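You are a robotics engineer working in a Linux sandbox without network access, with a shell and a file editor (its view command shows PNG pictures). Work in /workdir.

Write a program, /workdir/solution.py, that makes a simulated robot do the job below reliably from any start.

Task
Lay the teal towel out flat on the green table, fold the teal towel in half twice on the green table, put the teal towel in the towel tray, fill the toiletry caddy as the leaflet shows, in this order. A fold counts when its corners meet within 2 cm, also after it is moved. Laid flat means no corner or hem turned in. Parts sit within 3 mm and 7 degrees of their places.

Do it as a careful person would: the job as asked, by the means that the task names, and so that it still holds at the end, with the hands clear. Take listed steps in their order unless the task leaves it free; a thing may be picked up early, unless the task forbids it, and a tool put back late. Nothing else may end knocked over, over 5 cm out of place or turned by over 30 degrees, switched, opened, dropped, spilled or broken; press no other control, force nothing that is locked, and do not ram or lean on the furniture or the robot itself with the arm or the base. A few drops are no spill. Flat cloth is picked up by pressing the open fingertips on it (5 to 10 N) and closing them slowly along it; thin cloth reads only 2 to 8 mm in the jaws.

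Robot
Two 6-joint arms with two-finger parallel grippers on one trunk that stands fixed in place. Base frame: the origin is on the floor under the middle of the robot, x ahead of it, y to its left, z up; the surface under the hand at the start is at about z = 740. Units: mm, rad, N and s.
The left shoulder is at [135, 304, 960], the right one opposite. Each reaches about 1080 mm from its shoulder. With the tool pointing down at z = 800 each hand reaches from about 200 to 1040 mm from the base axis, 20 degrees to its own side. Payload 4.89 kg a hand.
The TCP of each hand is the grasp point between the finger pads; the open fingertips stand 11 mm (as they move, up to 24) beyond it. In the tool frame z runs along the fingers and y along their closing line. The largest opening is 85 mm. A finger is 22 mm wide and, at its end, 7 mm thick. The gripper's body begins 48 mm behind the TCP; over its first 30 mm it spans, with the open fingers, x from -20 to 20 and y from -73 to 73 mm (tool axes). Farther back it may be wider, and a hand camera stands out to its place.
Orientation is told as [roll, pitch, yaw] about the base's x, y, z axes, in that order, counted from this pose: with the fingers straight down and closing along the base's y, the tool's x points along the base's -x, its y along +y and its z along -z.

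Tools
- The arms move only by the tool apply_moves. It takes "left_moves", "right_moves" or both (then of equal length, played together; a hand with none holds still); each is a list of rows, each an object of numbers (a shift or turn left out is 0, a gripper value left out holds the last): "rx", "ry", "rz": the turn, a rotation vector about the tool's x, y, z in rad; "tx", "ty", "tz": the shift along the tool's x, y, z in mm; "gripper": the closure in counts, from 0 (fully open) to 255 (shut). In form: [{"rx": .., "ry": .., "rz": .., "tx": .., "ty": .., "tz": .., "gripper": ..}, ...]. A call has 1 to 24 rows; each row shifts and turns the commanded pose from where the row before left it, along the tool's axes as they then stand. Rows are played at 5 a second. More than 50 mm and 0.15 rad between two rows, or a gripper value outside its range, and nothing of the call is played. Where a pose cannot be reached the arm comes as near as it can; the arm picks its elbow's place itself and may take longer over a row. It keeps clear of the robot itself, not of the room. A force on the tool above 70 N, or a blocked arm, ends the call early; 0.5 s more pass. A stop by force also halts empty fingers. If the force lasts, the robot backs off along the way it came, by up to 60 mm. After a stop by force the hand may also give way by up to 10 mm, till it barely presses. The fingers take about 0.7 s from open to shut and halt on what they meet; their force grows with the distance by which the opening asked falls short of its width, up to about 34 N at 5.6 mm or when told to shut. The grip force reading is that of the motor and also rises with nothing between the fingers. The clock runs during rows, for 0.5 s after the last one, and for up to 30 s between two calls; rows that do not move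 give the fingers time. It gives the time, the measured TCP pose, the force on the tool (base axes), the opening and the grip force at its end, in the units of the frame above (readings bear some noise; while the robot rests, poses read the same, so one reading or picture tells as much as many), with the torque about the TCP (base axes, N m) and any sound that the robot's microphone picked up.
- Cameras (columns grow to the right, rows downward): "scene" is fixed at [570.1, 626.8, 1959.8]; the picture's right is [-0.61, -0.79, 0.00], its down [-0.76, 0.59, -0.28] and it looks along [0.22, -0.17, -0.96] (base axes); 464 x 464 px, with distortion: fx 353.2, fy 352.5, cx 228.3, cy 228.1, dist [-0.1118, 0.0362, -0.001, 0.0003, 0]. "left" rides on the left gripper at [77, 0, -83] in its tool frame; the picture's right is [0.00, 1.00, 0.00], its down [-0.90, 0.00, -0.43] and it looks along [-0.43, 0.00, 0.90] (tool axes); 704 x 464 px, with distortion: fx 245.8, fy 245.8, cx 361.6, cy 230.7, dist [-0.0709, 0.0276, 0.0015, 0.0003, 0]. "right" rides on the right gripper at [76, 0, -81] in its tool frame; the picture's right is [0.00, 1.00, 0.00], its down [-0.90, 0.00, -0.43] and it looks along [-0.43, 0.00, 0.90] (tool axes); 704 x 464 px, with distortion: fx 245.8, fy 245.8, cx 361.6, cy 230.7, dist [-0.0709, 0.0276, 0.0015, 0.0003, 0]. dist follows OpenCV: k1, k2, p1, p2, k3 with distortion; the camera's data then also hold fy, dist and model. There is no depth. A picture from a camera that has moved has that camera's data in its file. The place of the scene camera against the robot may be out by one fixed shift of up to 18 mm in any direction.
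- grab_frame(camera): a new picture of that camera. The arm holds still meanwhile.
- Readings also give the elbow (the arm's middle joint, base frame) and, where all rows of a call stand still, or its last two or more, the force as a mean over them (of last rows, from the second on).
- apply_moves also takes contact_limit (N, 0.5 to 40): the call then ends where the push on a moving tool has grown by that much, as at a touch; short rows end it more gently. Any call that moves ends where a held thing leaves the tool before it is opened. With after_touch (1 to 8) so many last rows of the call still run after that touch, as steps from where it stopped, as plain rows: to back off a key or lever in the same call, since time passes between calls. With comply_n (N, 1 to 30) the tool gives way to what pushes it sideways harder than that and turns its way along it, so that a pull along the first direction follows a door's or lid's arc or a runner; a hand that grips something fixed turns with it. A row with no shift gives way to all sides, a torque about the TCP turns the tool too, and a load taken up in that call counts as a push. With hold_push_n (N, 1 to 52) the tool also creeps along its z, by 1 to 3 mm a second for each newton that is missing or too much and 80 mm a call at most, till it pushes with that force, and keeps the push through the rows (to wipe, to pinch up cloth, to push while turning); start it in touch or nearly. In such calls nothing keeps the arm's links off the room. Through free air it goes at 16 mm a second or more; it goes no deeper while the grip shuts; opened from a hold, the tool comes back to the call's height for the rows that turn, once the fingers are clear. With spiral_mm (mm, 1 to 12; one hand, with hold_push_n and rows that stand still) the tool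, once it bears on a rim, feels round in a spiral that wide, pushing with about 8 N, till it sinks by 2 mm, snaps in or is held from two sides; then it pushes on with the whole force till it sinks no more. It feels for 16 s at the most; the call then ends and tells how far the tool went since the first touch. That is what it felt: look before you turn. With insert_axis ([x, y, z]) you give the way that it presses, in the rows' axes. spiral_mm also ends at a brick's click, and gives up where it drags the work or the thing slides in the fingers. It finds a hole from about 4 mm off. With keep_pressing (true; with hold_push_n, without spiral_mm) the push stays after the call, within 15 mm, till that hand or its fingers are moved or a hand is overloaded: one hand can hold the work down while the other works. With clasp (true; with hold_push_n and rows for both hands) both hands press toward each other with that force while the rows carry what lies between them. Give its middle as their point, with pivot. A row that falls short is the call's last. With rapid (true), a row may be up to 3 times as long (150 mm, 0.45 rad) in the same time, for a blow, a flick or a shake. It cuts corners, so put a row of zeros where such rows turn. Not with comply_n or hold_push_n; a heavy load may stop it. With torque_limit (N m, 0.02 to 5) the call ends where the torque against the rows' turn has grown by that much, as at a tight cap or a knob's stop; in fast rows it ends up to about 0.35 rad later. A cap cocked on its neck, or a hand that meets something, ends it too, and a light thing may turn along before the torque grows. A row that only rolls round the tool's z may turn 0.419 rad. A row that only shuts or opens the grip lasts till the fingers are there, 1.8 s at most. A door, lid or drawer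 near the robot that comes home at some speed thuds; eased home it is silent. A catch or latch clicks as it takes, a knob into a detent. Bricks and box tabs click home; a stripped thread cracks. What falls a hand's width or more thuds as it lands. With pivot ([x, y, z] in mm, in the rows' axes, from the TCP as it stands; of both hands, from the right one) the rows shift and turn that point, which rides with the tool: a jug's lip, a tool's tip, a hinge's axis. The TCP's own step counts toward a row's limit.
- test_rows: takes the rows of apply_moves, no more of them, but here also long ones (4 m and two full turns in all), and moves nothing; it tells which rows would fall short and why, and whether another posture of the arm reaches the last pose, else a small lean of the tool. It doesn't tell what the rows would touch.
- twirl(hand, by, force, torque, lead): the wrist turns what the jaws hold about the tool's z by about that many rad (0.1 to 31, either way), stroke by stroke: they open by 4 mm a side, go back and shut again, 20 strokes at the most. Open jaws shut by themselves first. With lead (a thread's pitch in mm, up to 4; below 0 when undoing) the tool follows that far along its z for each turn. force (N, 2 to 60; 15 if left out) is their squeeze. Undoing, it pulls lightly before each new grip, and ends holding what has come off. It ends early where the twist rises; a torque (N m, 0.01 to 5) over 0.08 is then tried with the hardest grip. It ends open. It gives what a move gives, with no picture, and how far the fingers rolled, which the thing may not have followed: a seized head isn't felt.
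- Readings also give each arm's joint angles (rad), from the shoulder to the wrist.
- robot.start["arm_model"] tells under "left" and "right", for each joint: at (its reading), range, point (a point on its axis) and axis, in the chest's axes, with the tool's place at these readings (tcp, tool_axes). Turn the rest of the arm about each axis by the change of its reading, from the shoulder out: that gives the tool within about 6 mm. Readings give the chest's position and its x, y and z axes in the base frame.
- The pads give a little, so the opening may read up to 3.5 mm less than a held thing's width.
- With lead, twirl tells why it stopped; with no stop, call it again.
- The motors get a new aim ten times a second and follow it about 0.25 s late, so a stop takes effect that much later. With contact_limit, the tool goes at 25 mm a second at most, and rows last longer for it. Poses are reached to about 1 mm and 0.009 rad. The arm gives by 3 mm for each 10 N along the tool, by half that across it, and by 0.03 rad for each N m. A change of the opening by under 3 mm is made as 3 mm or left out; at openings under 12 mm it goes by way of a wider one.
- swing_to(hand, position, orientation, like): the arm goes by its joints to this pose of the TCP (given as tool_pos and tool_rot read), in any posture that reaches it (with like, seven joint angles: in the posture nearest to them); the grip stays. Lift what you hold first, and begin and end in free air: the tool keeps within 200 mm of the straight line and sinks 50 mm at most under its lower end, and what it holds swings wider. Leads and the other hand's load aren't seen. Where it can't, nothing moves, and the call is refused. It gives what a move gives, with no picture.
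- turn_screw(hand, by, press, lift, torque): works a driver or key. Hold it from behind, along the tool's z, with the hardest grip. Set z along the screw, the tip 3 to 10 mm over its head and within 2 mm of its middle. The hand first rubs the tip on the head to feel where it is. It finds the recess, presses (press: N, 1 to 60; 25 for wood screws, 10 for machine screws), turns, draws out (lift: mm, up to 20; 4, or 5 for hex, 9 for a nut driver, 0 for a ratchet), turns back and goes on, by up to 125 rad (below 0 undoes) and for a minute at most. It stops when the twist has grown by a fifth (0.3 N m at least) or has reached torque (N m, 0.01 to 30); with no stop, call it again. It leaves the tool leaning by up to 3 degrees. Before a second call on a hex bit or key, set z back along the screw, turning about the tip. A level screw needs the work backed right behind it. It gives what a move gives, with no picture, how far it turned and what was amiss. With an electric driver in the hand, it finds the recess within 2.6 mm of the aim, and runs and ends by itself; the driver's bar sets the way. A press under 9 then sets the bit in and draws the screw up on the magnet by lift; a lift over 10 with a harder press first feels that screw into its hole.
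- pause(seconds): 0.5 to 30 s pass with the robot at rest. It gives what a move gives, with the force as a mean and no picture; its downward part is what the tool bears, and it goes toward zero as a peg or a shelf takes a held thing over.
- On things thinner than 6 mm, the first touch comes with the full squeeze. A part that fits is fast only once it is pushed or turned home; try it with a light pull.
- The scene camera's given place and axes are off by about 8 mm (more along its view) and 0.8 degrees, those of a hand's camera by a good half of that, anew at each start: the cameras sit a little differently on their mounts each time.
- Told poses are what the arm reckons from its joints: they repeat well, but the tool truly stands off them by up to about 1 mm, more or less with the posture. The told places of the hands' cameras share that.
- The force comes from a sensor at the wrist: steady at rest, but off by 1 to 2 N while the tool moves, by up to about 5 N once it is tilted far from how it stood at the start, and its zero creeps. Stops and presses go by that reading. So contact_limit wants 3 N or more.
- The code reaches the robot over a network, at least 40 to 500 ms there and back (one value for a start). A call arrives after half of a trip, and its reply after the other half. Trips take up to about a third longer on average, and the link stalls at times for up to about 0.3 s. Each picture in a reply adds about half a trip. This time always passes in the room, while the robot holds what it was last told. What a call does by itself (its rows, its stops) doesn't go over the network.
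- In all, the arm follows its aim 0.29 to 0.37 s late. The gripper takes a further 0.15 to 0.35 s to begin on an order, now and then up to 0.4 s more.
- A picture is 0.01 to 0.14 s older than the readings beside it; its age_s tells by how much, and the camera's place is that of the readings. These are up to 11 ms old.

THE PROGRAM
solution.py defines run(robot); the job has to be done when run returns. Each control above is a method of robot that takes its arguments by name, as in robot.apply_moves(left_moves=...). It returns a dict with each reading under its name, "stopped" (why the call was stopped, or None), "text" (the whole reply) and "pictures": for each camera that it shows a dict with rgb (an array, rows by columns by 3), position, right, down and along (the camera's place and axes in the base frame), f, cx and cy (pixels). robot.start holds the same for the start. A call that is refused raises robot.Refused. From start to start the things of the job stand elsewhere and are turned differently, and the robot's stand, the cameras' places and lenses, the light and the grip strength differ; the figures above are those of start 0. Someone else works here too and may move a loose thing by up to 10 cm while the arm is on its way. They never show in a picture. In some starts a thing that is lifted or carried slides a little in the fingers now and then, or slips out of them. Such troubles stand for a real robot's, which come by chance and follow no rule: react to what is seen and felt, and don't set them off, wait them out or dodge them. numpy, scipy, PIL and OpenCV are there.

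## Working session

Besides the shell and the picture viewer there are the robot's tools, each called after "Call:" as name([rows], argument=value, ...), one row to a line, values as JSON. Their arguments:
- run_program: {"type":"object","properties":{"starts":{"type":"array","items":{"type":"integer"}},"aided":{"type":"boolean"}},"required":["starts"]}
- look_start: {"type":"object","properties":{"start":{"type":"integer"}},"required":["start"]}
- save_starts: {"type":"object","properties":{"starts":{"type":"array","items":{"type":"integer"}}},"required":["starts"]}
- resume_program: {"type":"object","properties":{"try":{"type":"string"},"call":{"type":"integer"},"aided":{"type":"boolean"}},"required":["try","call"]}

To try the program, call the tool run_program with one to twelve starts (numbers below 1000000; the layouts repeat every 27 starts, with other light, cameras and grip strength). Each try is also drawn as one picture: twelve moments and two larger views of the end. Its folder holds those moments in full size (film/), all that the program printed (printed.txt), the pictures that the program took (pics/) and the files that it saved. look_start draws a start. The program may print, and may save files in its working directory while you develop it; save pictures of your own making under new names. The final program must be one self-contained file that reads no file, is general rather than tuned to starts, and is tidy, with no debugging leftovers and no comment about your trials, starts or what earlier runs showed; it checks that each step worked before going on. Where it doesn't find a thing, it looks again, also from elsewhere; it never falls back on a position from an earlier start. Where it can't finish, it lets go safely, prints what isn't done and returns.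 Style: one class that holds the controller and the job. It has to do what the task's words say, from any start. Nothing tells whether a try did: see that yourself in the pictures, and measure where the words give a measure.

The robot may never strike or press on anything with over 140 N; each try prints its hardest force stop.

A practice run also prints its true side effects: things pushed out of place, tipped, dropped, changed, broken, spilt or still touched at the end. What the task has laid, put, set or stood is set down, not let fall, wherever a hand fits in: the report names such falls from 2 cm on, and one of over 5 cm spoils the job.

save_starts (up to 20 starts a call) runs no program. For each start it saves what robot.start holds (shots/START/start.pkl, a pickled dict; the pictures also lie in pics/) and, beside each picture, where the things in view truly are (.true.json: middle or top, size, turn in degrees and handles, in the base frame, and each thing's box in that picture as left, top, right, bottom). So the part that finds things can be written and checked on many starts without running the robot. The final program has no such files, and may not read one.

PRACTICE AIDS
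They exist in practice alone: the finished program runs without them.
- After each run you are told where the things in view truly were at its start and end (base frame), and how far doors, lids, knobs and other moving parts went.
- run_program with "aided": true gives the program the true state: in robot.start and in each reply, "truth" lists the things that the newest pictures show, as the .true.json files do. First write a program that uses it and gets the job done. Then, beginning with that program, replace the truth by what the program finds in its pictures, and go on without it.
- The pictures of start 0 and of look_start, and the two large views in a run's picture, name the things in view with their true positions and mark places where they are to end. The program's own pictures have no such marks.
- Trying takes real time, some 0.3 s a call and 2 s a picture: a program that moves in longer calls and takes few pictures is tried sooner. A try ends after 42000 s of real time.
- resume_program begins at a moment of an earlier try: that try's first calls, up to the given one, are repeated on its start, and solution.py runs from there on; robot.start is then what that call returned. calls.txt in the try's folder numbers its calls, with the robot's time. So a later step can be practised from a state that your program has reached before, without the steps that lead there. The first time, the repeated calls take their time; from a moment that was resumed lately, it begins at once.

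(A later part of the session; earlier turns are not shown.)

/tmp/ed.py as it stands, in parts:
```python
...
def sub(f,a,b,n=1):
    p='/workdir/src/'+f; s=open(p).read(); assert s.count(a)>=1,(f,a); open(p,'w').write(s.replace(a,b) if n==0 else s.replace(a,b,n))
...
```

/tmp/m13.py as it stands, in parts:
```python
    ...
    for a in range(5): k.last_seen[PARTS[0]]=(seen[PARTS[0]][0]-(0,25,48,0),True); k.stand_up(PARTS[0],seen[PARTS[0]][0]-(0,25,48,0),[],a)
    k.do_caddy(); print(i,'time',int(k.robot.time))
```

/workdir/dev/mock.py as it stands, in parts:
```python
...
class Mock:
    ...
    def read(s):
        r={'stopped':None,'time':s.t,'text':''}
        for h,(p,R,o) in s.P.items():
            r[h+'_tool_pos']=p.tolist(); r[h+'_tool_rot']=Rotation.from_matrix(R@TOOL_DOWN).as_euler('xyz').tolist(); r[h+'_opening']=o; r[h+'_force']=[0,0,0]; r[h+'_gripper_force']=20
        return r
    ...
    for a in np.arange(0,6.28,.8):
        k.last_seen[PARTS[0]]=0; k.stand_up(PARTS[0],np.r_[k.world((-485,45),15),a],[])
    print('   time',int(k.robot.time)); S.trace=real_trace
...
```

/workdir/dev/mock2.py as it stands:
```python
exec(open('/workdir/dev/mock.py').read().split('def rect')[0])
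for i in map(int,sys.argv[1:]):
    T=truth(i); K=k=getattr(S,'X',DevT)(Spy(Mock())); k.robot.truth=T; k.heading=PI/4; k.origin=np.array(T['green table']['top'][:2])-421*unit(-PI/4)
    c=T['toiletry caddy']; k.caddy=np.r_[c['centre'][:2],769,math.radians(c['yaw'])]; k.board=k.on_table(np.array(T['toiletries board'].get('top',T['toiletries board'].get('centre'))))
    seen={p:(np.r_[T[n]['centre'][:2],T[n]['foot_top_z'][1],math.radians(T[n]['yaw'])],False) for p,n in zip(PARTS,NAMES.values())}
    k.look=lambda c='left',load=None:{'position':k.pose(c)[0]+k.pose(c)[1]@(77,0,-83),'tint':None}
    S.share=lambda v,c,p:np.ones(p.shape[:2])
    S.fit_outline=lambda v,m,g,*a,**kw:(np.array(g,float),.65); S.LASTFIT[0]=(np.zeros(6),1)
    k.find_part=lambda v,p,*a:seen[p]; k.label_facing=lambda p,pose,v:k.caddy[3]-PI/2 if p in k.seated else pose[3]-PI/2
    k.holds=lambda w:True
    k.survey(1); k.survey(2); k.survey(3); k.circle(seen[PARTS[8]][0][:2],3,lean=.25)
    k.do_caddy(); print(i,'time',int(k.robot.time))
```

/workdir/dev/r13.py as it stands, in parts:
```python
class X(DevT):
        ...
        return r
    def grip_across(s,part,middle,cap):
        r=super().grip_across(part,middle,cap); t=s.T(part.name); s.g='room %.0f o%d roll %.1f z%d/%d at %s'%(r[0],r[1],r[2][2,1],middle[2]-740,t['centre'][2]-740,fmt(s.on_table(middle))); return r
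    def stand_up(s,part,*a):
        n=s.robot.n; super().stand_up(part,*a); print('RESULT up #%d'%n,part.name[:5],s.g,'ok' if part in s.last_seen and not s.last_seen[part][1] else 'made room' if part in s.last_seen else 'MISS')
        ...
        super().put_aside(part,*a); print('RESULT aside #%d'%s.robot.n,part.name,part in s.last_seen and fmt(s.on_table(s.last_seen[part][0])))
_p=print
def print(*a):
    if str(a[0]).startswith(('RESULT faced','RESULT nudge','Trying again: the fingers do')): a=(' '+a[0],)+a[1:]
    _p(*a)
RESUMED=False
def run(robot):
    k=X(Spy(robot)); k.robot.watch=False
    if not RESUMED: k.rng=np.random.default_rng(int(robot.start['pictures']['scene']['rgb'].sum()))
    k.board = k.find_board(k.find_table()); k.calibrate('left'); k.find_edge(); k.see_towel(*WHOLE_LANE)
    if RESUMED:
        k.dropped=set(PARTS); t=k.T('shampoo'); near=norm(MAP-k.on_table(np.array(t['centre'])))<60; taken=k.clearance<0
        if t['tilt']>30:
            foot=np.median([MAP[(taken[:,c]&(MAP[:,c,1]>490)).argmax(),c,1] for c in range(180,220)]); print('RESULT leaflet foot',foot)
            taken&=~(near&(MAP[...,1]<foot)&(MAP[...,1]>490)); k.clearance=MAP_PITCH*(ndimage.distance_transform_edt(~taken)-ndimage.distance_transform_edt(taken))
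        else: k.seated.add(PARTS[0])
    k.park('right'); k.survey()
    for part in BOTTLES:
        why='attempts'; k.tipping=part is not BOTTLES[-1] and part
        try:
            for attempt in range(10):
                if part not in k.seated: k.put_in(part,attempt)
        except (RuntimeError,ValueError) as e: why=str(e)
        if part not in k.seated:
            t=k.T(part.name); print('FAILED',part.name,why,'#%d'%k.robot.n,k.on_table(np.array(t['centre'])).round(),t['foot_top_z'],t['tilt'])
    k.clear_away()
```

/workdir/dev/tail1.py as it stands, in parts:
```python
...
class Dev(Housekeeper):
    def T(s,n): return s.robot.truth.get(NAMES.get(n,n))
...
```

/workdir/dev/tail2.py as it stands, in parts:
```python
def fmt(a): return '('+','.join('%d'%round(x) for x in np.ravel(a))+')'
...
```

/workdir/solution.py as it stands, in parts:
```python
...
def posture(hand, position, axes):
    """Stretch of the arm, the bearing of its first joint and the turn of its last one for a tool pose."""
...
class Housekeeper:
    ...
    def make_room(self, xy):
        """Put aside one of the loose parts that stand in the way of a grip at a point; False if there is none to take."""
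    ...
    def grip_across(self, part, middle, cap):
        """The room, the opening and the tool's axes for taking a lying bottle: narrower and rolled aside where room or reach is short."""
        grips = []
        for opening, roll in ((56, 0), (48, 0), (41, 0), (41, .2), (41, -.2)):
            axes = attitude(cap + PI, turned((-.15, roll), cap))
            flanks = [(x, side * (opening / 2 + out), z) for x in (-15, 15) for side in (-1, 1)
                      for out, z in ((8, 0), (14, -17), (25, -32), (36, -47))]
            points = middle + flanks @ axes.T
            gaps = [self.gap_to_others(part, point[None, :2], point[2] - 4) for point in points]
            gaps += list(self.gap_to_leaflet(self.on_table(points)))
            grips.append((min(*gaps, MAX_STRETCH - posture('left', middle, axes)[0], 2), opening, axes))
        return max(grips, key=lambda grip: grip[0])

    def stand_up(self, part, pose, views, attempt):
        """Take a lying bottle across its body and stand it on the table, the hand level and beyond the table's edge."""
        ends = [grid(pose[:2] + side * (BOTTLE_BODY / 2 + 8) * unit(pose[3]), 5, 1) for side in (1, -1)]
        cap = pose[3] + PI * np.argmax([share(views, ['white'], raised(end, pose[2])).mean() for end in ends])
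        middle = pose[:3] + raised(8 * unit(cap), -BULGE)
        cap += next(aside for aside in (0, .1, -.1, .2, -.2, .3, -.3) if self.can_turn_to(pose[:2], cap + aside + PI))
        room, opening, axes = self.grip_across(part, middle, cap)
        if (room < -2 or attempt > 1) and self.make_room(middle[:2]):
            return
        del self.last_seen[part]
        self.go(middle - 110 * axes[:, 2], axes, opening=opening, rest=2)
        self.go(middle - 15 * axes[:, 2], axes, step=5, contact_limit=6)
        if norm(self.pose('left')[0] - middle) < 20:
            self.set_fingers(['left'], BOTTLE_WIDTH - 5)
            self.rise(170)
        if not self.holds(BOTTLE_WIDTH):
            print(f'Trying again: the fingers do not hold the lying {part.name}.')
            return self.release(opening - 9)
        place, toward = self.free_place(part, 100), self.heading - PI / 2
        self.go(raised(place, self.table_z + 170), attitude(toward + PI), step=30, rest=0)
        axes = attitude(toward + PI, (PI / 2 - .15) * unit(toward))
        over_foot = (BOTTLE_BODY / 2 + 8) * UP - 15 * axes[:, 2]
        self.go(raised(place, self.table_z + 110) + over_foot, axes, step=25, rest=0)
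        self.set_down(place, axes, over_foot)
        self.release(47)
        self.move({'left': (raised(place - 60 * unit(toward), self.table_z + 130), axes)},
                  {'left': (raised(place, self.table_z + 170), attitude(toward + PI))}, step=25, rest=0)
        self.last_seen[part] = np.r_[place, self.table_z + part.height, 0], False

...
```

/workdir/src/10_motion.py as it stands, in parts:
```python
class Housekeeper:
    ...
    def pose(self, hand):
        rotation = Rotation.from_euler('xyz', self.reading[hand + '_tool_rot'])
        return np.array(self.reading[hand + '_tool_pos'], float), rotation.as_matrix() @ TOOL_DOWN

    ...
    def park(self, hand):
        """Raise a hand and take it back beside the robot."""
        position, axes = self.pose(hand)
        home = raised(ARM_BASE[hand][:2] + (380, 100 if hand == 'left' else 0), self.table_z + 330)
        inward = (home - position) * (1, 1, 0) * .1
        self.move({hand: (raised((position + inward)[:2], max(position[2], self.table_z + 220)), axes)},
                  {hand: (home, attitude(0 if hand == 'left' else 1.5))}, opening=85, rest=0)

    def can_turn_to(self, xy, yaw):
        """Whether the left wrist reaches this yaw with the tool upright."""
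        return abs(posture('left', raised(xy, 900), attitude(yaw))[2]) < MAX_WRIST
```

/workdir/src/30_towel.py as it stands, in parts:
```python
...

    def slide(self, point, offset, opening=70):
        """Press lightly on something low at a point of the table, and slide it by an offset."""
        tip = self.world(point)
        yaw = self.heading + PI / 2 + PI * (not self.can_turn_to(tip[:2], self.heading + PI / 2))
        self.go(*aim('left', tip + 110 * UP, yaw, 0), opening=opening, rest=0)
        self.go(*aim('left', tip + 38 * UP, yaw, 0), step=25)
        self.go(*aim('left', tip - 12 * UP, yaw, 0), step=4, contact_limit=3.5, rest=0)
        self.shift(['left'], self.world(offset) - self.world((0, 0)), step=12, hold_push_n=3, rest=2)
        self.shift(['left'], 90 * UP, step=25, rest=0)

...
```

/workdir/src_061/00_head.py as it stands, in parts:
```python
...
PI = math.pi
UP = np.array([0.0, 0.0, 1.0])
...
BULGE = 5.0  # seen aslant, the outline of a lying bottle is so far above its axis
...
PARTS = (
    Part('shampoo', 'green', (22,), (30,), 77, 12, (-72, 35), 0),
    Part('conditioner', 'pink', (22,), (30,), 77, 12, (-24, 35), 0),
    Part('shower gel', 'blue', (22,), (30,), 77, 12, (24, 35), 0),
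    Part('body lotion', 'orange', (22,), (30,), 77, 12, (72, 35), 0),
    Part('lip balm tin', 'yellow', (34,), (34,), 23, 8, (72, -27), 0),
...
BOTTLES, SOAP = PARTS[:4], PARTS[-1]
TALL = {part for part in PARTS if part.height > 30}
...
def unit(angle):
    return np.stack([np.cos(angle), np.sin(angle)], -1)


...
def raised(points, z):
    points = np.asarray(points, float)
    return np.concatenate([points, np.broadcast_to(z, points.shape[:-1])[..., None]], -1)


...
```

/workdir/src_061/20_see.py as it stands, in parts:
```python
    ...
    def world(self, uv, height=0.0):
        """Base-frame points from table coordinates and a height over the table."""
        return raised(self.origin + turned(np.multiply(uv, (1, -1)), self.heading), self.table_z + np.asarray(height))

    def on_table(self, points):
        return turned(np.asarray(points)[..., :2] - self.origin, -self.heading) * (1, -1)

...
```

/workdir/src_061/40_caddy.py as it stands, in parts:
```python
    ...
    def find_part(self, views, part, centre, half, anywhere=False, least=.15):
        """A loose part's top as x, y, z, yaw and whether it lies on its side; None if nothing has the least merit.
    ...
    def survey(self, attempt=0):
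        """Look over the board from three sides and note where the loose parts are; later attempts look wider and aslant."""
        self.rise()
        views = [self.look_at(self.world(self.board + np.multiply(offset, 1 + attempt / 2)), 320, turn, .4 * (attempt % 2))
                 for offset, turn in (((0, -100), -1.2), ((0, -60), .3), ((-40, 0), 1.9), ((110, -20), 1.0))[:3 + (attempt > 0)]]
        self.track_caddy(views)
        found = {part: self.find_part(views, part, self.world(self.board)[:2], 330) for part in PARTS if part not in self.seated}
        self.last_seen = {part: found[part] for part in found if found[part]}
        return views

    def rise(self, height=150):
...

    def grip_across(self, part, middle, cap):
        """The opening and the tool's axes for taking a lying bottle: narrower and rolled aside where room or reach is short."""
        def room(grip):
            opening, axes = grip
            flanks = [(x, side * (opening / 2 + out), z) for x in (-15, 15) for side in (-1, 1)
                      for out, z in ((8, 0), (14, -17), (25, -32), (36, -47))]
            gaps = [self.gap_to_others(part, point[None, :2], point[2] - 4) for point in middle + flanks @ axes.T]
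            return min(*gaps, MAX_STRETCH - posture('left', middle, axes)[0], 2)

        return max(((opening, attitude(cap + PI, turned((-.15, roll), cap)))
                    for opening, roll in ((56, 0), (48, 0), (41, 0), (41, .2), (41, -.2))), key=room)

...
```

View /tmp/b.png

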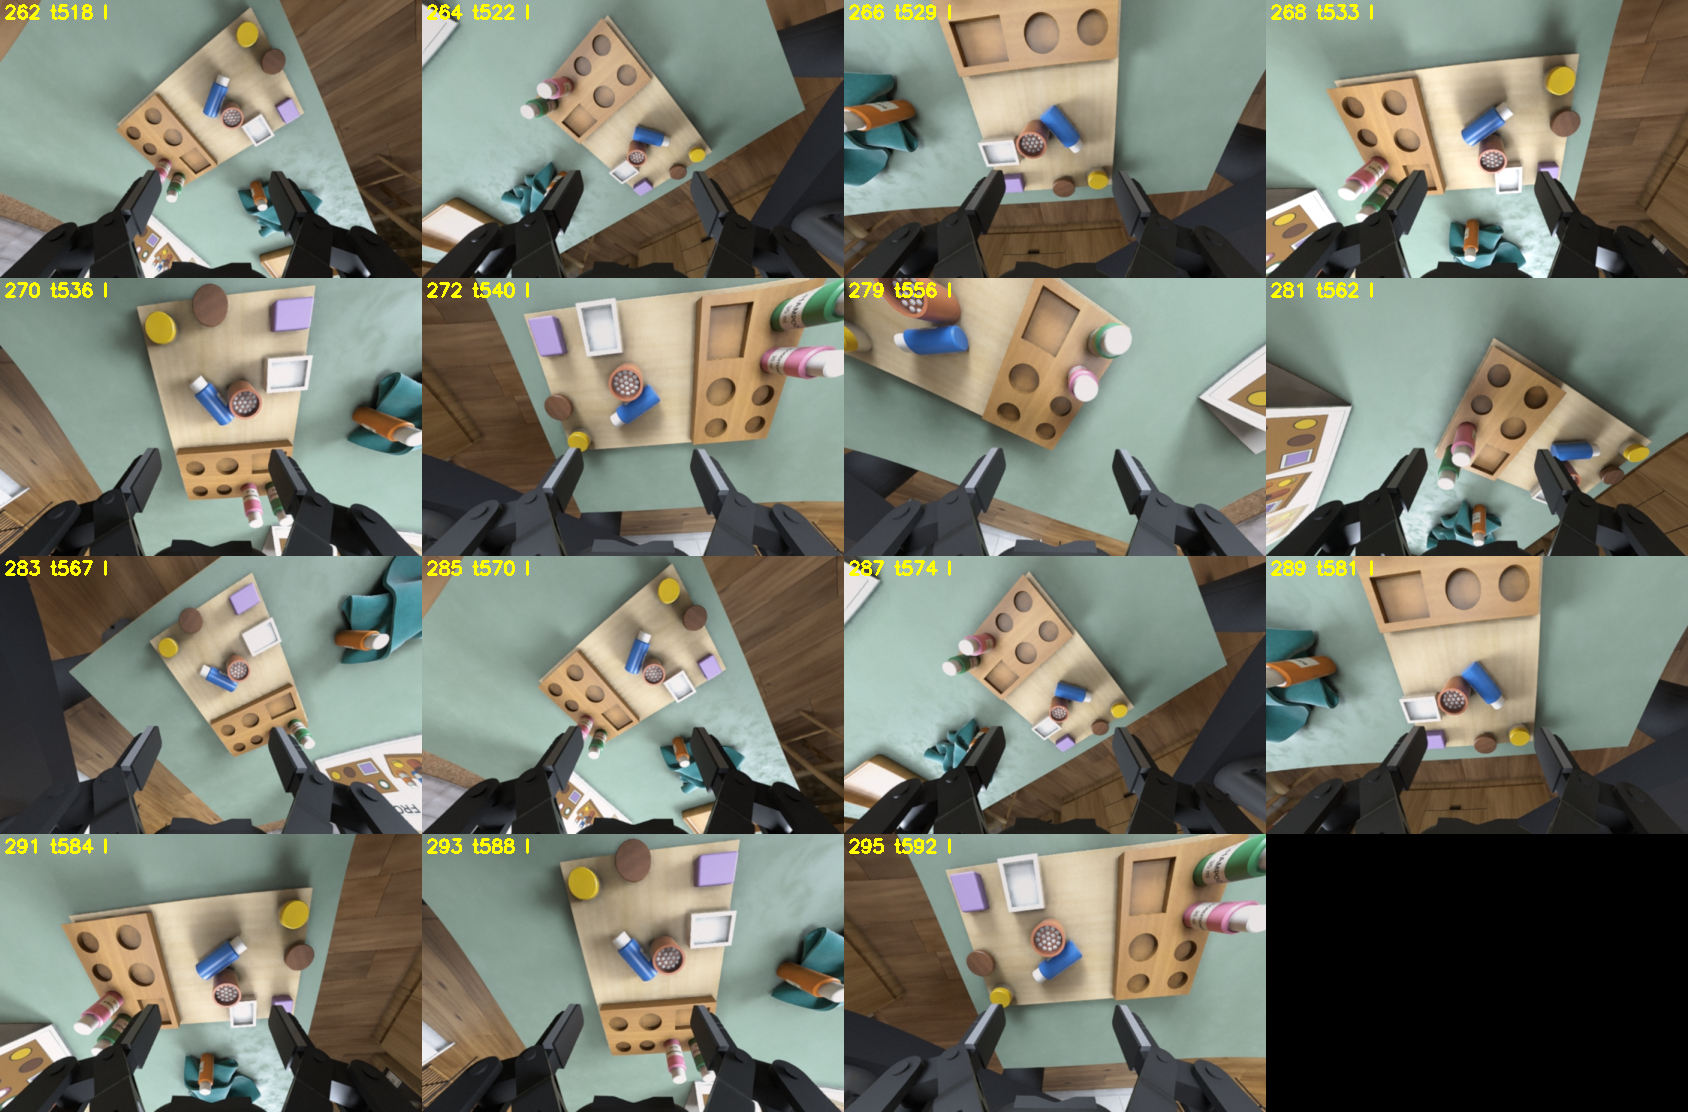

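View /tmp/a.png

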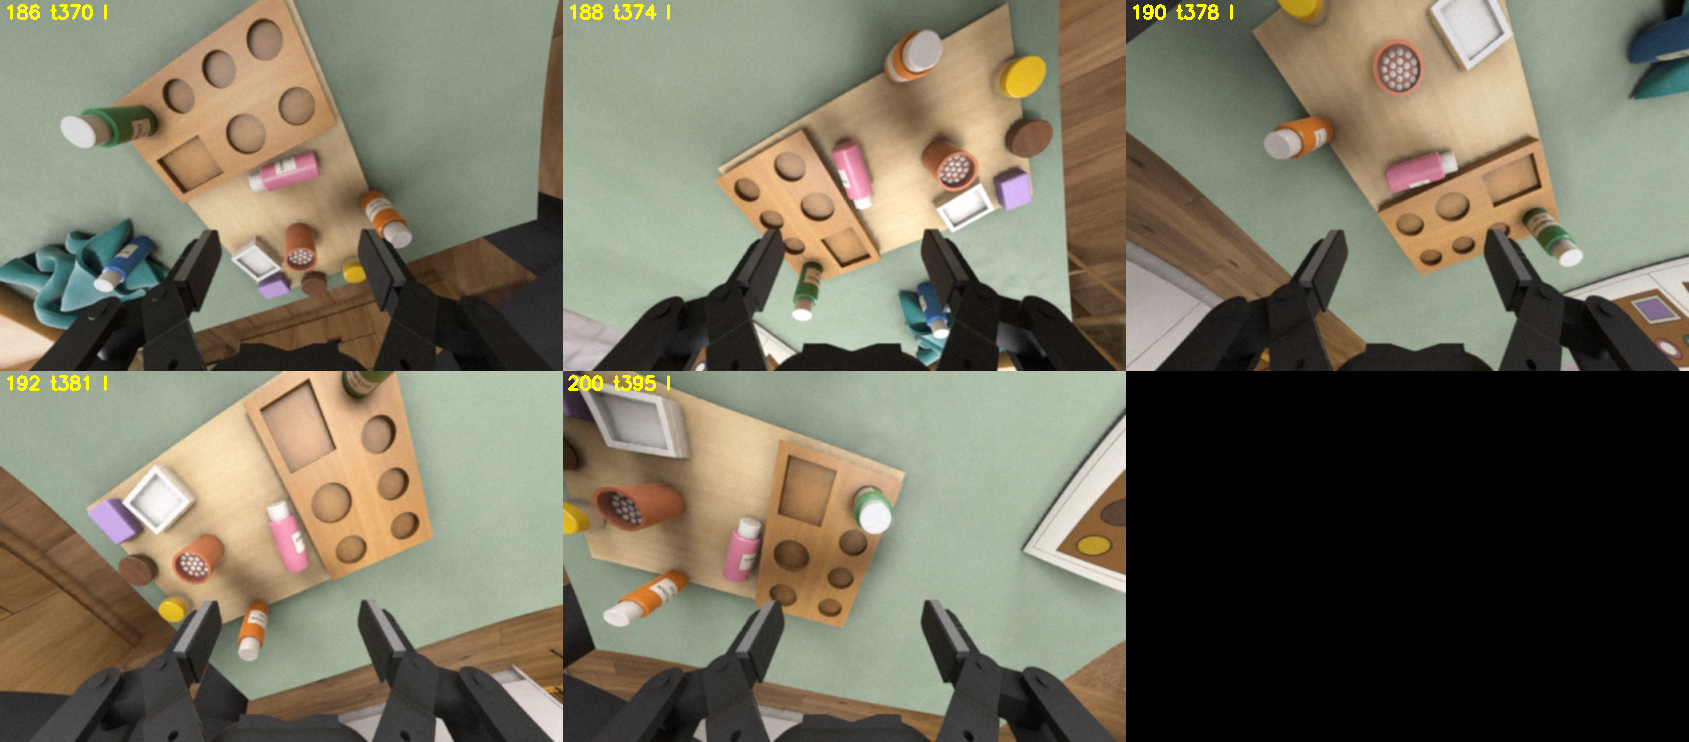

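```bash
cd /workdir && python3 - <<'E'
exec(open('/tmp/ed.py').read())
f='40_caddy.py'
sub(f,'''        found = {part: self.find_part(views, part, self.world(self.board)[:2], 330) for part in PARTS if part not in self.seated}
        self.last_seen = {part: found[part] for part in found if found[part]}
        return views
''','''        self.last_seen = self.find_loose(views, PARTS, self.world(self.board)[:2], 330)
        return views

    def find_loose(self, views, parts, centre, half):
        found = {part: self.find_part(views, part, centre, half) for part in parts if part not in self.seated}
        return {part: found[part] for part in found if found[part]}
''')
sub(f,'''        room, opening, axes = self.grip_across(part, middle, cap)
        if (room < -2 or attempt > 1) and self.make_room(middle[:2]):
            return
''','''        self.last_seen.update(self.find_loose(views, TALL - set(self.last_seen), pose[:2], 70))
        room, opening, axes = self.grip_across(part, middle, cap)
        if (room < -2 or attempt > 1) and self.make_room(middle[:2]):
            return
        if room < -2 and attempt % 2:
            return self.roll_clear(part, pose, cap)
''')
sub(f,'''    def stand_up(''','''    def roll_clear(self, part, pose, cap):
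        """Roll a lying bottle under the fingertips toward the side with more room; it goes half as far as they do."""
        way = max(unit(cap + np.array([-PI, PI]) / 2), key=lambda way: self.grip_across(part, pose[:3] + raised(14 * way, -BULGE), cap)[0])
        start, end = self.on_table([pose[:2] - 7 * way, pose[:2] + 20 * way])
        self.slide(start, end - start, 30, cap + PI / 2 - self.heading, 50)
        self.last_seen[part] = pose + np.r_[14 * way, 0, 0], True

    def stand_up(''')
t='30_towel.py'
sub(t,'''    def slide(self, point, offset, opening=70):
        """Press lightly on something low at a point of the table, and slide it by an offset."""
        tip = self.world(point)
        yaw = self.heading + PI / 2 + PI * (not self.can_turn_to(tip[:2], self.heading + PI / 2))
''','''    def slide(self, point, offset, opening=70, turn=PI / 2, height=38):
        """Press lightly on something below a height at a point of the table, and slide it by an offset."""
        tip = self.world(point)
        yaw = self.heading + turn + PI * (not self.can_turn_to(tip[:2], self.heading + turn))
''')
sub(t,"tip + 38 * UP","tip + height * UP")
p='/workdir/dev/r13.py'; s=open(p).read(); i=s.index('    if RESUMED:\n'); j=s.index("    k.park('right'); k.survey()")
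s=s[:i]+'''    if RESUMED:
        k.dropped=set(PARTS); k.seated={p for p in BOTTLES if k.T(p.name)['centre'][2]>795}
'''+s[j:]
s=s.replace('RESUMED=False','RESUMED=True').replace('''_p=print''','''    def roll_clear(s,part,pose,cap):
        super().roll_clear(part,pose,cap); print('RESULT rolled #%d'%s.robot.n,fmt(s.on_table(pose)),fmt(s.on_table(s.last_seen[part][0])))
_p=print''')
open(p,'w').write(s)
E
bash dev/build.sh r13; sed -i 's/^    k.do_caddy(); print/    k.roll_clear(PARTS[0],seen[PARTS[0]][0]-(0,25,48,0),1.); k.do_caddy(); print/' /tmp/m13.py; python3 /tmp/m13.py 0 2 2>&1 | grep -v "RESULT up"
```

```text
0 board [-330.  217.] reach [707, 784]
RESULT aside #39 shower gel (-120,230)
RESULT rolled #67 (-269,231) (-266,245)
RESULT misplaced [] t628
0 time 628
2 board [-330.  217.] reach [832, 885]
RESULT aside #39 conditioner (-120,230)
RESULT aside #56 shower gel (-20,280)
RESULT rolled #74 (-269,231) (-266,245)
RESULT misplaced [] t676
2 time 676
```

Call:
resume_program(try="066_start44", call=192, aided=true)

```text
start 44: the program ran to its end; ended at 984 s after 279 calls; force stops 0; side effects: none; picture: runs/067_start44/film.png
truly, at the start (base frame, mm): teal towel middle [887.0, 243.0, 764.0], its own corners [[1000.0, 244.0, 743.0], [863.0, 190.0, 742.0], [845.0, 120.0, 749.0], [907.0, 394.0, 746.0]], 26% lying open; green table top [1029.0, 103.0, 740.0], turned -135.0 degrees; towel tray inside top [1110.0, 442.0, 746.0], turned -145.0 degrees; toiletry caddy middle [727.0, -62.0, 759.0], turned -135.0 degrees; shampoo bottle middle [705.0, 72.0, 787.0], turned -135.0 degrees; conditioner bottle middle [606.0, -52.0, 787.0], turned 45.0 degrees; shower gel bottle middle [661.0, 36.0, 787.0], turned 59.0 degrees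; body lotion bottle middle [527.0, -15.0, 787.0], turned 51.0 degrees; soap dish middle [646.0, 121.0, 759.0], turned 145.0 degrees; lavender soap middle [606.0, 171.0, 758.0], turned -135.0 degrees; cotton bud pot middle [600.0, 65.0, 774.0], turned -135.0 degrees; pot lid middle [547.0, 147.0, 757.0], turned 55.0 degrees; lip balm tin middle [502.0, 96.0, 760.0], turned 49.0 degrees; toiletries board middle [651.0, 14.0, 744.0], turned -135.0 degrees
truly, at the end (base frame, mm): teal towel middle [887.0, 243.0, 764.0], its own corners [[1000.0, 244.0, 743.0], [864.0, 190.0, 743.0], [845.0, 121.0, 747.0], [907.0, 394.0, 746.0]], 26% lying open; green table top [1029.0, 103.0, 740.0], turned -135.0 degrees; towel tray inside top [1110.0, 442.0, 746.0], turned -145.0 degrees; toiletry caddy middle [727.0, -62.0, 759.0], turned -135.0 degrees; shampoo bottle middle [803.0, -37.0, 797.0], turned -137.0 degrees; conditioner bottle middle [769.0, -70.0, 797.0], turned -134.0 degrees; shower gel bottle middle [735.0, -103.0, 797.0], turned -134.0 degrees; body lotion bottle middle [701.0, -137.0, 797.0], turned -137.0 degrees; soap dish middle [646.0, 121.0, 759.0], turned 145.0 degrees; lavender soap middle [606.0, 171.0, 758.0], turned -135.0 degrees; cotton bud pot middle [600.0, 65.0, 774.0], turned -135.0 degrees; pot lid middle [547.0, 147.0, 757.0], turned 55.0 degrees; lip balm tin middle [502.0, 96.0, 760.0], turned 49.0 degrees
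RESULT up #42 condi room -7 o41 roll 0.2 z23/24 at (-392,240) MISS
RESULT rolled #73 (-401,239) (-398,225)
RESULT up #67 condi room 2 o48 roll 0.0 z23/24 at (-398,225) made room
RESULT up #85 condi room 2 o48 roll 0.0 z23/24 at (-390,227) MISS
RESULT up #111 condi room 2 o48 roll 0.0 z23/24 at (-390,227) MISS
RESULT up #135 condi room 2 o48 roll 0.0 z23/24 at (-391,227) MISS
RESULT up #158 condi room 2 o48 roll -0.0 z23/24 at (-391,227) MISS
RESULT up #183 condi room 2 o41 roll 0.0 z23/24 at (-390,227) ok
```

Call:
resume_program(try="066_start41", call=272, aided=true)

```text
start 41: the program ran to its end; ended at 823 s after 140 calls; force stops 0; side effects: none; picture: runs/068_start41/film.png
truly, at the start (base frame, mm): teal towel middle [816.0, 455.0, 764.0], its own corners [[929.0, 456.0, 743.0], [792.0, 402.0, 742.0], [774.0, 332.0, 749.0], [836.0, 606.0, 746.0]], 26% lying open; green table top [958.0, 315.0, 740.0], turned -135.0 degrees; towel tray inside top [1094.0, 678.0, 746.0], turned -142.0 degrees; toiletry caddy middle [656.0, 150.0, 759.0], turned -135.0 degrees; shampoo bottle middle [619.0, 284.0, 787.0], turned 6.0 degrees; conditioner bottle middle [535.0, 172.0, 787.0], turned -98.0 degrees; shower gel bottle middle [578.0, 228.0, 787.0], turned -135.0 degrees; body lotion bottle middle [465.0, 209.0, 787.0], turned 49.0 degrees; soap dish middle [585.0, 333.0, 759.0], turned -135.0 degrees; lavender soap middle [535.0, 383.0, 758.0], turned -135.0 degrees; cotton bud pot middle [529.0, 277.0, 774.0], turned -135.0 degrees; pot lid middle [455.0, 327.0, 757.0], turned -113.0 degrees; lip balm tin middle [424.0, 271.0, 760.0], turned -135.0 degrees; toiletries board middle [580.0, 226.0, 744.0], turned -135.0 degrees
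truly, at the end (base frame, mm): teal towel middle [816.0, 457.0, 763.0], its own corners [[931.0, 460.0, 743.0], [792.0, 403.0, 743.0], [779.0, 333.0, 748.0], [836.0, 606.0, 746.0]], 26% lying open; green table top [958.0, 315.0, 740.0], turned -135.0 degrees; towel tray inside top [1094.0, 678.0, 746.0], turned -142.0 degrees; toiletry caddy middle [656.0, 150.0, 759.0], turned -135.0 degrees; shampoo bottle middle [732.0, 176.0, 797.0], turned -133.0 degrees; conditioner bottle middle [699.0, 143.0, 797.0], turned -136.0 degrees; shower gel bottle middle [664.0, 109.0, 797.0], turned -137.0 degrees; body lotion bottle middle [631.0, 75.0, 797.0], turned -136.0 degrees; soap dish middle [585.0, 333.0, 759.0], turned -135.0 degrees; lavender soap middle [535.0, 383.0, 758.0], turned -135.0 degrees; cotton bud pot middle [851.0, 354.0, 760.0], turned -168.0 degrees; pot lid middle [455.0, 327.0, 757.0], turned -113.0 degrees; lip balm tin middle [424.0, 271.0, 760.0], turned -135.0 degrees
RESULT aside #61 cotton bud pot (-20,280)
RESULT up #42 showe room -8 o41 roll 0.2 z23/24 at (-355,175) made room
RESULT up #75 showe room 2 o56 roll 0.0 z23/24 at (-353,175) ok
```

```bash
cd /workdir && python3 - <<'E'
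exec(open('/tmp/ed.py').read())
f='40_caddy.py'
sub(f,'def grip_across(self, part, middle, cap):','def grip_across(self, part, middle, cap, enough=2):')
sub(f,"posture('left', middle, axes)[0], 2), opening, axes))","posture('left', middle, axes)[0], enough), opening, axes))")
sub(f,'room, opening, axes = self.grip_across(part, middle, cap)','room, opening, axes = self.grip_across(part, middle, cap, max(2, 3 * attempt))')
E
sed -i 's/def grip_across(s,part,middle,cap):/def grip_across(s,part,middle,*a):/; s/super().grip_across(part,middle,cap)/super().grip_across(part,middle,*a)/' dev/r13.py
sed -i 's/k.last_seen\[PARTS\[0\]\]=0; k.stand_up(PARTS\[0\],np.r_\[k.world((-485,45),15),a\],\[\])/q=np.r_[k.world((-485,45),15),a]; k.last_seen[PARTS[0]]=(q,True); k.make_room=lambda xy:False; k.stand_up(PARTS[0],q,[],0)/' dev/mock.py
bash dev/build.sh r13; python3 /tmp/m13.py 0 2 2>&1 | grep -v "RESULT up"; bash dev/build.sh r7; python3 dev/mock.py 0 2 2>&1 | grep -v RESULT | tail -14; python3 dev/mock2.py 9 | tail -2
cat src/*.py > solution.py; python3 -m pyflakes solution.py; python3 -m py_compile solution.py; rm -rf src_069; cp -r src src_069; cat src_061/*.py | diff - solution.py
```

```text
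0 board [-330.  217.] reach [707, 784]
RESULT aside #39 shower gel (-120,230)
RESULT rolled #67 (-269,231) (-266,245)
RESULT misplaced [] t629
0 time 629
2 board [-330.  217.] reach [832, 885]
RESULT aside #39 conditioner (-120,230)
RESULT aside #56 shower gel (-20,280)
RESULT rolled #74 (-269,231) (-266,245)
RESULT misplaced [] t676
2 time 676
0 flat [-197.   46.    0.] fold [-191.   14.    0.]
   lane -197.0 -197.0 room 24.0 30.0
   reach left 159 -1.57 [('stand_up', 1626)] [-484.   12.] 116
   reach left 156 -1.57 [('stand_up', 1627)] [-484.   14.] 111
   reach left 142 -1.51 [('set_fingers', 444), ('stand_up', 1629)] [-480.   36.] 25
   reach left 151 -1.51 [('rise', 1344), ('stand_up', 1630)] [-480.   36.] 61
   time 756
   the towel was not found
2 flat [-197.   28.    0.] fold [-191.   14.    0.]
   lane -197.0 -197.0 room 24.0 30.0
   time 757
   the towel was not found
RESULT misplaced [] t516
9 time 516
393a394
>         self.reserved = {}
733a735,738
>     def gap_to_leaflet(self, points):
>         """The distance from points of the table to the tall leaflet that stands at its back."""
>         return np.where(points[..., 1] > 490, self.room(points), 999)
> 
735c740
<         """Whether a hand at this pose keeps clear of the things on the table; the leaflet at the back is tall."""
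---
>         """Whether a hand at this pose keeps clear of the things on the table."""
738,739c743,744
<         exposed = (hull[:, 2] < self.table_z + TRAY_HEIGHT + margin) | (points[:, 1] > 490)
<         return (self.room(points[exposed]).min(initial=999) > margin
---
>         low = hull[:, 2] < self.table_z + TRAY_HEIGHT + margin
>         return (np.where(low, self.room(points), self.gap_to_leaflet(points)).min() > margin
1079,1080c1084,1085
<     def slide(self, point, offset, opening=70):
<         """Press lightly on something low at a point of the table, and slide it by an offset."""
---
>     def slide(self, point, offset, opening=70, turn=PI / 2, height=38):
>         """Press lightly on something below a height at a point of the table, and slide it by an offset."""
1082c1087
<         yaw = self.heading + PI / 2 + PI * (not self.can_turn_to(tip[:2], self.heading + PI / 2))
---
>         yaw = self.heading + turn + PI * (not self.can_turn_to(tip[:2], self.heading + turn))
1084c1089
<         self.go(*aim('left', tip + 38 * UP, yaw, 0), step=25)
---
>         self.go(*aim('left', tip + height * UP, yaw, 0), step=25)
1278c1283
<         It is sought on the table and the board, or anywhere that it may have fallen.
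---
>         It is sought on the table and the board, or anywhere that it may have fallen; a bottle may roll as far as the leaflet.
1282c1287,1288
<         filled_to = np.where(np.abs(self.on_table(cells)[..., 1] - 260) < 260, 0, np.inf)
---
>         uv = self.on_table(cells)
>         filled_to = np.where((uv[..., 1] > 0) & (self.gap_to_leaflet(uv) > -20), 0, np.inf)
1289c1295
<             score *= likelihood * (foot + height > filled_to)
---
>             score *= likelihood * (foot + height > filled_to) * (uv[..., 1] < (590 if lying else 520))
1328,1329c1334
<         found = {part: self.find_part(views, part, self.world(self.board)[:2], 330) for part in PARTS if part not in self.seated}
<         self.last_seen = {part: found[part] for part in found if found[part]}
---
>         self.last_seen = self.find_loose(views, PARTS, self.world(self.board)[:2], 330)
1331a1337,1340
>     def find_loose(self, views, parts, centre, half):
>         found = {part: self.find_part(views, part, centre, half) for part in parts if part not in self.seated}
>         return {part: found[part] for part in found if found[part]}
> 
1416,1420c1425,1432
<     def free_place(self, part):
<         """A clear place on the near part of the table, to stand a part on."""
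<         places = [(u, v) for u in range(-140, 0, 20) for v in (100, 150)]
<         return self.world(max(places, key=lambda place: min(
<             self.room(np.array(place)), self.gap_to_others(part, self.world([place])[:, :2], 0), 100) - place[1] / 10))[:2]
---
>     def free_place(self, part, depth):
>         """Reserve a clear place to stand a part on, at about some depth from the table's near edge."""
>         def merit(place):
>             gaps = [norm(place - at) - 20 for other, at in self.reserved.items() if other is not part and other not in self.seated]
>             return min(*gaps, self.room(place), self.gap_to_others(part, self.world([place])[:, :2], 0), 100) - place[1] / 10
> 
>         self.reserved[part] = max((np.array([u, v]) for u in range(-140, 0, 20) for v in (depth, depth + 50)), key=merit)
>         return self.world(self.reserved[part])[:2]
1529c1541
<             return self.stand_up(part, pose, views)
---
>             return self.stand_up(part, pose, views, attempt)
1544,1545c1556
<         place = self.free_place(part)
<         if self.holds(width) and self.bring(part, drop, place, pick):
---
>         if self.holds(width):
1547,1548c1558,1565
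<             self.set_down(place, attitude(pick), drop * UP)
<             self.last_seen[part] = np.r_[place, self.table_z + part.height, pose[3]], False
---
>         self.put_aside(part, drop, pick, pose[3])
> 
>     def put_aside(self, part, drop, yaw, turn):
>         """Stand the held part on a clear place of the table, turned as it was taken."""
>         place = self.free_place(part, 230)
>         if self.holds(part.top[0]) and self.bring(part, drop, place, yaw):
>             self.set_down(place, self.pose('left')[1], drop * UP)
>             self.last_seen[part] = np.r_[place, self.table_z + part.height, turn], False
1552c1569,1583
<         self.release(width + 7)
---
>         self.release(part.top[0] + 7)
> 
>     def make_room(self, xy):
>         """Put aside one of the loose parts that stand in the way of a grip at a point; False if there is none to take."""
>         gaps = {part: outside(turned(xy - at[:2], -at[3]), part.foot or part.top) - part.height / 2
>                 for part, (at, lying) in self.last_seen.items() if not lying}
>         for part in sorted((part for part in gaps if gaps[part] < 20), key=gaps.get):
>             pose, lying, _ = self.inspect(part)
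>             yaw = self.choose_yaws(part, pose, None)[1]
>             if not lying and self.take(part, np.r_[pose, 0, 0], yaw):
>                 self.put_aside(part, self.pose('left')[0][2] - pose[2] + part.height, yaw, pose[3])
>                 return True
>             self.release(part.top[0] + 7)
>         self.rise()
>         return False
1562,1565c1593,1597
<     def grip_across(self, part, middle, cap):
<         """The opening and the tool's axes for taking a lying bottle: narrower and rolled aside where room or reach is short."""
<         def room(grip):
<             opening, axes = grip
---
>     def grip_across(self, part, middle, cap, enough=2):
>         """The room, the opening and the tool's axes for taking a lying bottle: narrower and rolled aside where room or reach is short."""
>         grips = []
>         for opening, roll in ((56, 0), (48, 0), (41, 0), (41, .2), (41, -.2)):
>             axes = attitude(cap + PI, turned((-.15, roll), cap))
1568,1572c1600,1611
<             gaps = [self.gap_to_others(part, point[None, :2], point[2] - 4) for point in middle + flanks @ axes.T]
<             return min(*gaps, MAX_STRETCH - posture('left', middle, axes)[0], 2)
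< 
<         return max(((opening, attitude(cap + PI, turned((-.15, roll), cap)))
<                     for opening, roll in ((56, 0), (48, 0), (41, 0), (41, .2), (41, -.2))), key=room)
---
>             points = middle + flanks @ axes.T
>             gaps = [self.gap_to_others(part, point[None, :2], point[2] - 4) for point in points]
>             gaps += list(self.gap_to_leaflet(self.on_table(points)))
>             grips.append((min(*gaps, MAX_STRETCH - posture('left', middle, axes)[0], enough), opening, axes))
>         return max(grips, key=lambda grip: grip[0])
> 
>     def roll_clear(self, part, pose, cap):
>         """Roll a lying bottle under the fingertips toward the side with more room; it goes half as far as they do."""
>         way = max(unit(cap + np.array([-PI, PI]) / 2), key=lambda way: self.grip_across(part, pose[:3] + raised(14 * way, -BULGE), cap)[0])
>         start, end = self.on_table([pose[:2] - 7 * way, pose[:2] + 20 * way])
>         self.slide(start, end - start, 30, cap + PI / 2 - self.heading, 50)
>         self.last_seen[part] = pose + np.r_[14 * way, 0, 0], True
1574c1613
<     def stand_up(self, part, pose, views):
---
>     def stand_up(self, part, pose, views, attempt):
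1576d1614
<         del self.last_seen[part]
1581c1619,1625
<         opening, axes = self.grip_across(part, middle, cap)
---
>         self.last_seen.update(self.find_loose(views, TALL - set(self.last_seen), pose[:2], 70))
>         room, opening, axes = self.grip_across(part, middle, cap, max(2, 3 * attempt))
>         if (room < -2 or attempt > 1) and self.make_room(middle[:2]):
>             return
>         if room < -2 and attempt % 2:
>             return self.roll_clear(part, pose, cap)
>         del self.last_seen[part]
1590c1634
<         place, toward = self.free_place(part), self.heading - PI / 2
---
>         place, toward = self.free_place(part, 100), self.heading - PI / 2
1640c1684
<                 for attempt in range(8):
---
>                 for attempt in range(10):
python3.13: No module named pyflakes
```

```bash
cd /workdir && python3 - <<'E'
exec(open('/tmp/ed.py').read())
sub('40_caddy.py','''            return self.roll_clear(part, pose, cap)
        del self.last_seen[part]
''','''            return self.roll_clear(part, pose, cap)
        self.last_seen.pop(part, None)
''')
E
bash dev/build.sh r13; python3 /tmp/m13.py 0 2>&1 | tail -1
cat src/*.py > solution.py; python3 -m py_compile solution.py; rm -rf src_069; cp -r src src_069; cat src_061/*.py > solution_061.py; tail -4 solution.py; grep -n "truth\|open(\|Spy" solution.py
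```

```text
0 time 629


def run(robot):
    Housekeeper(robot).work()
```

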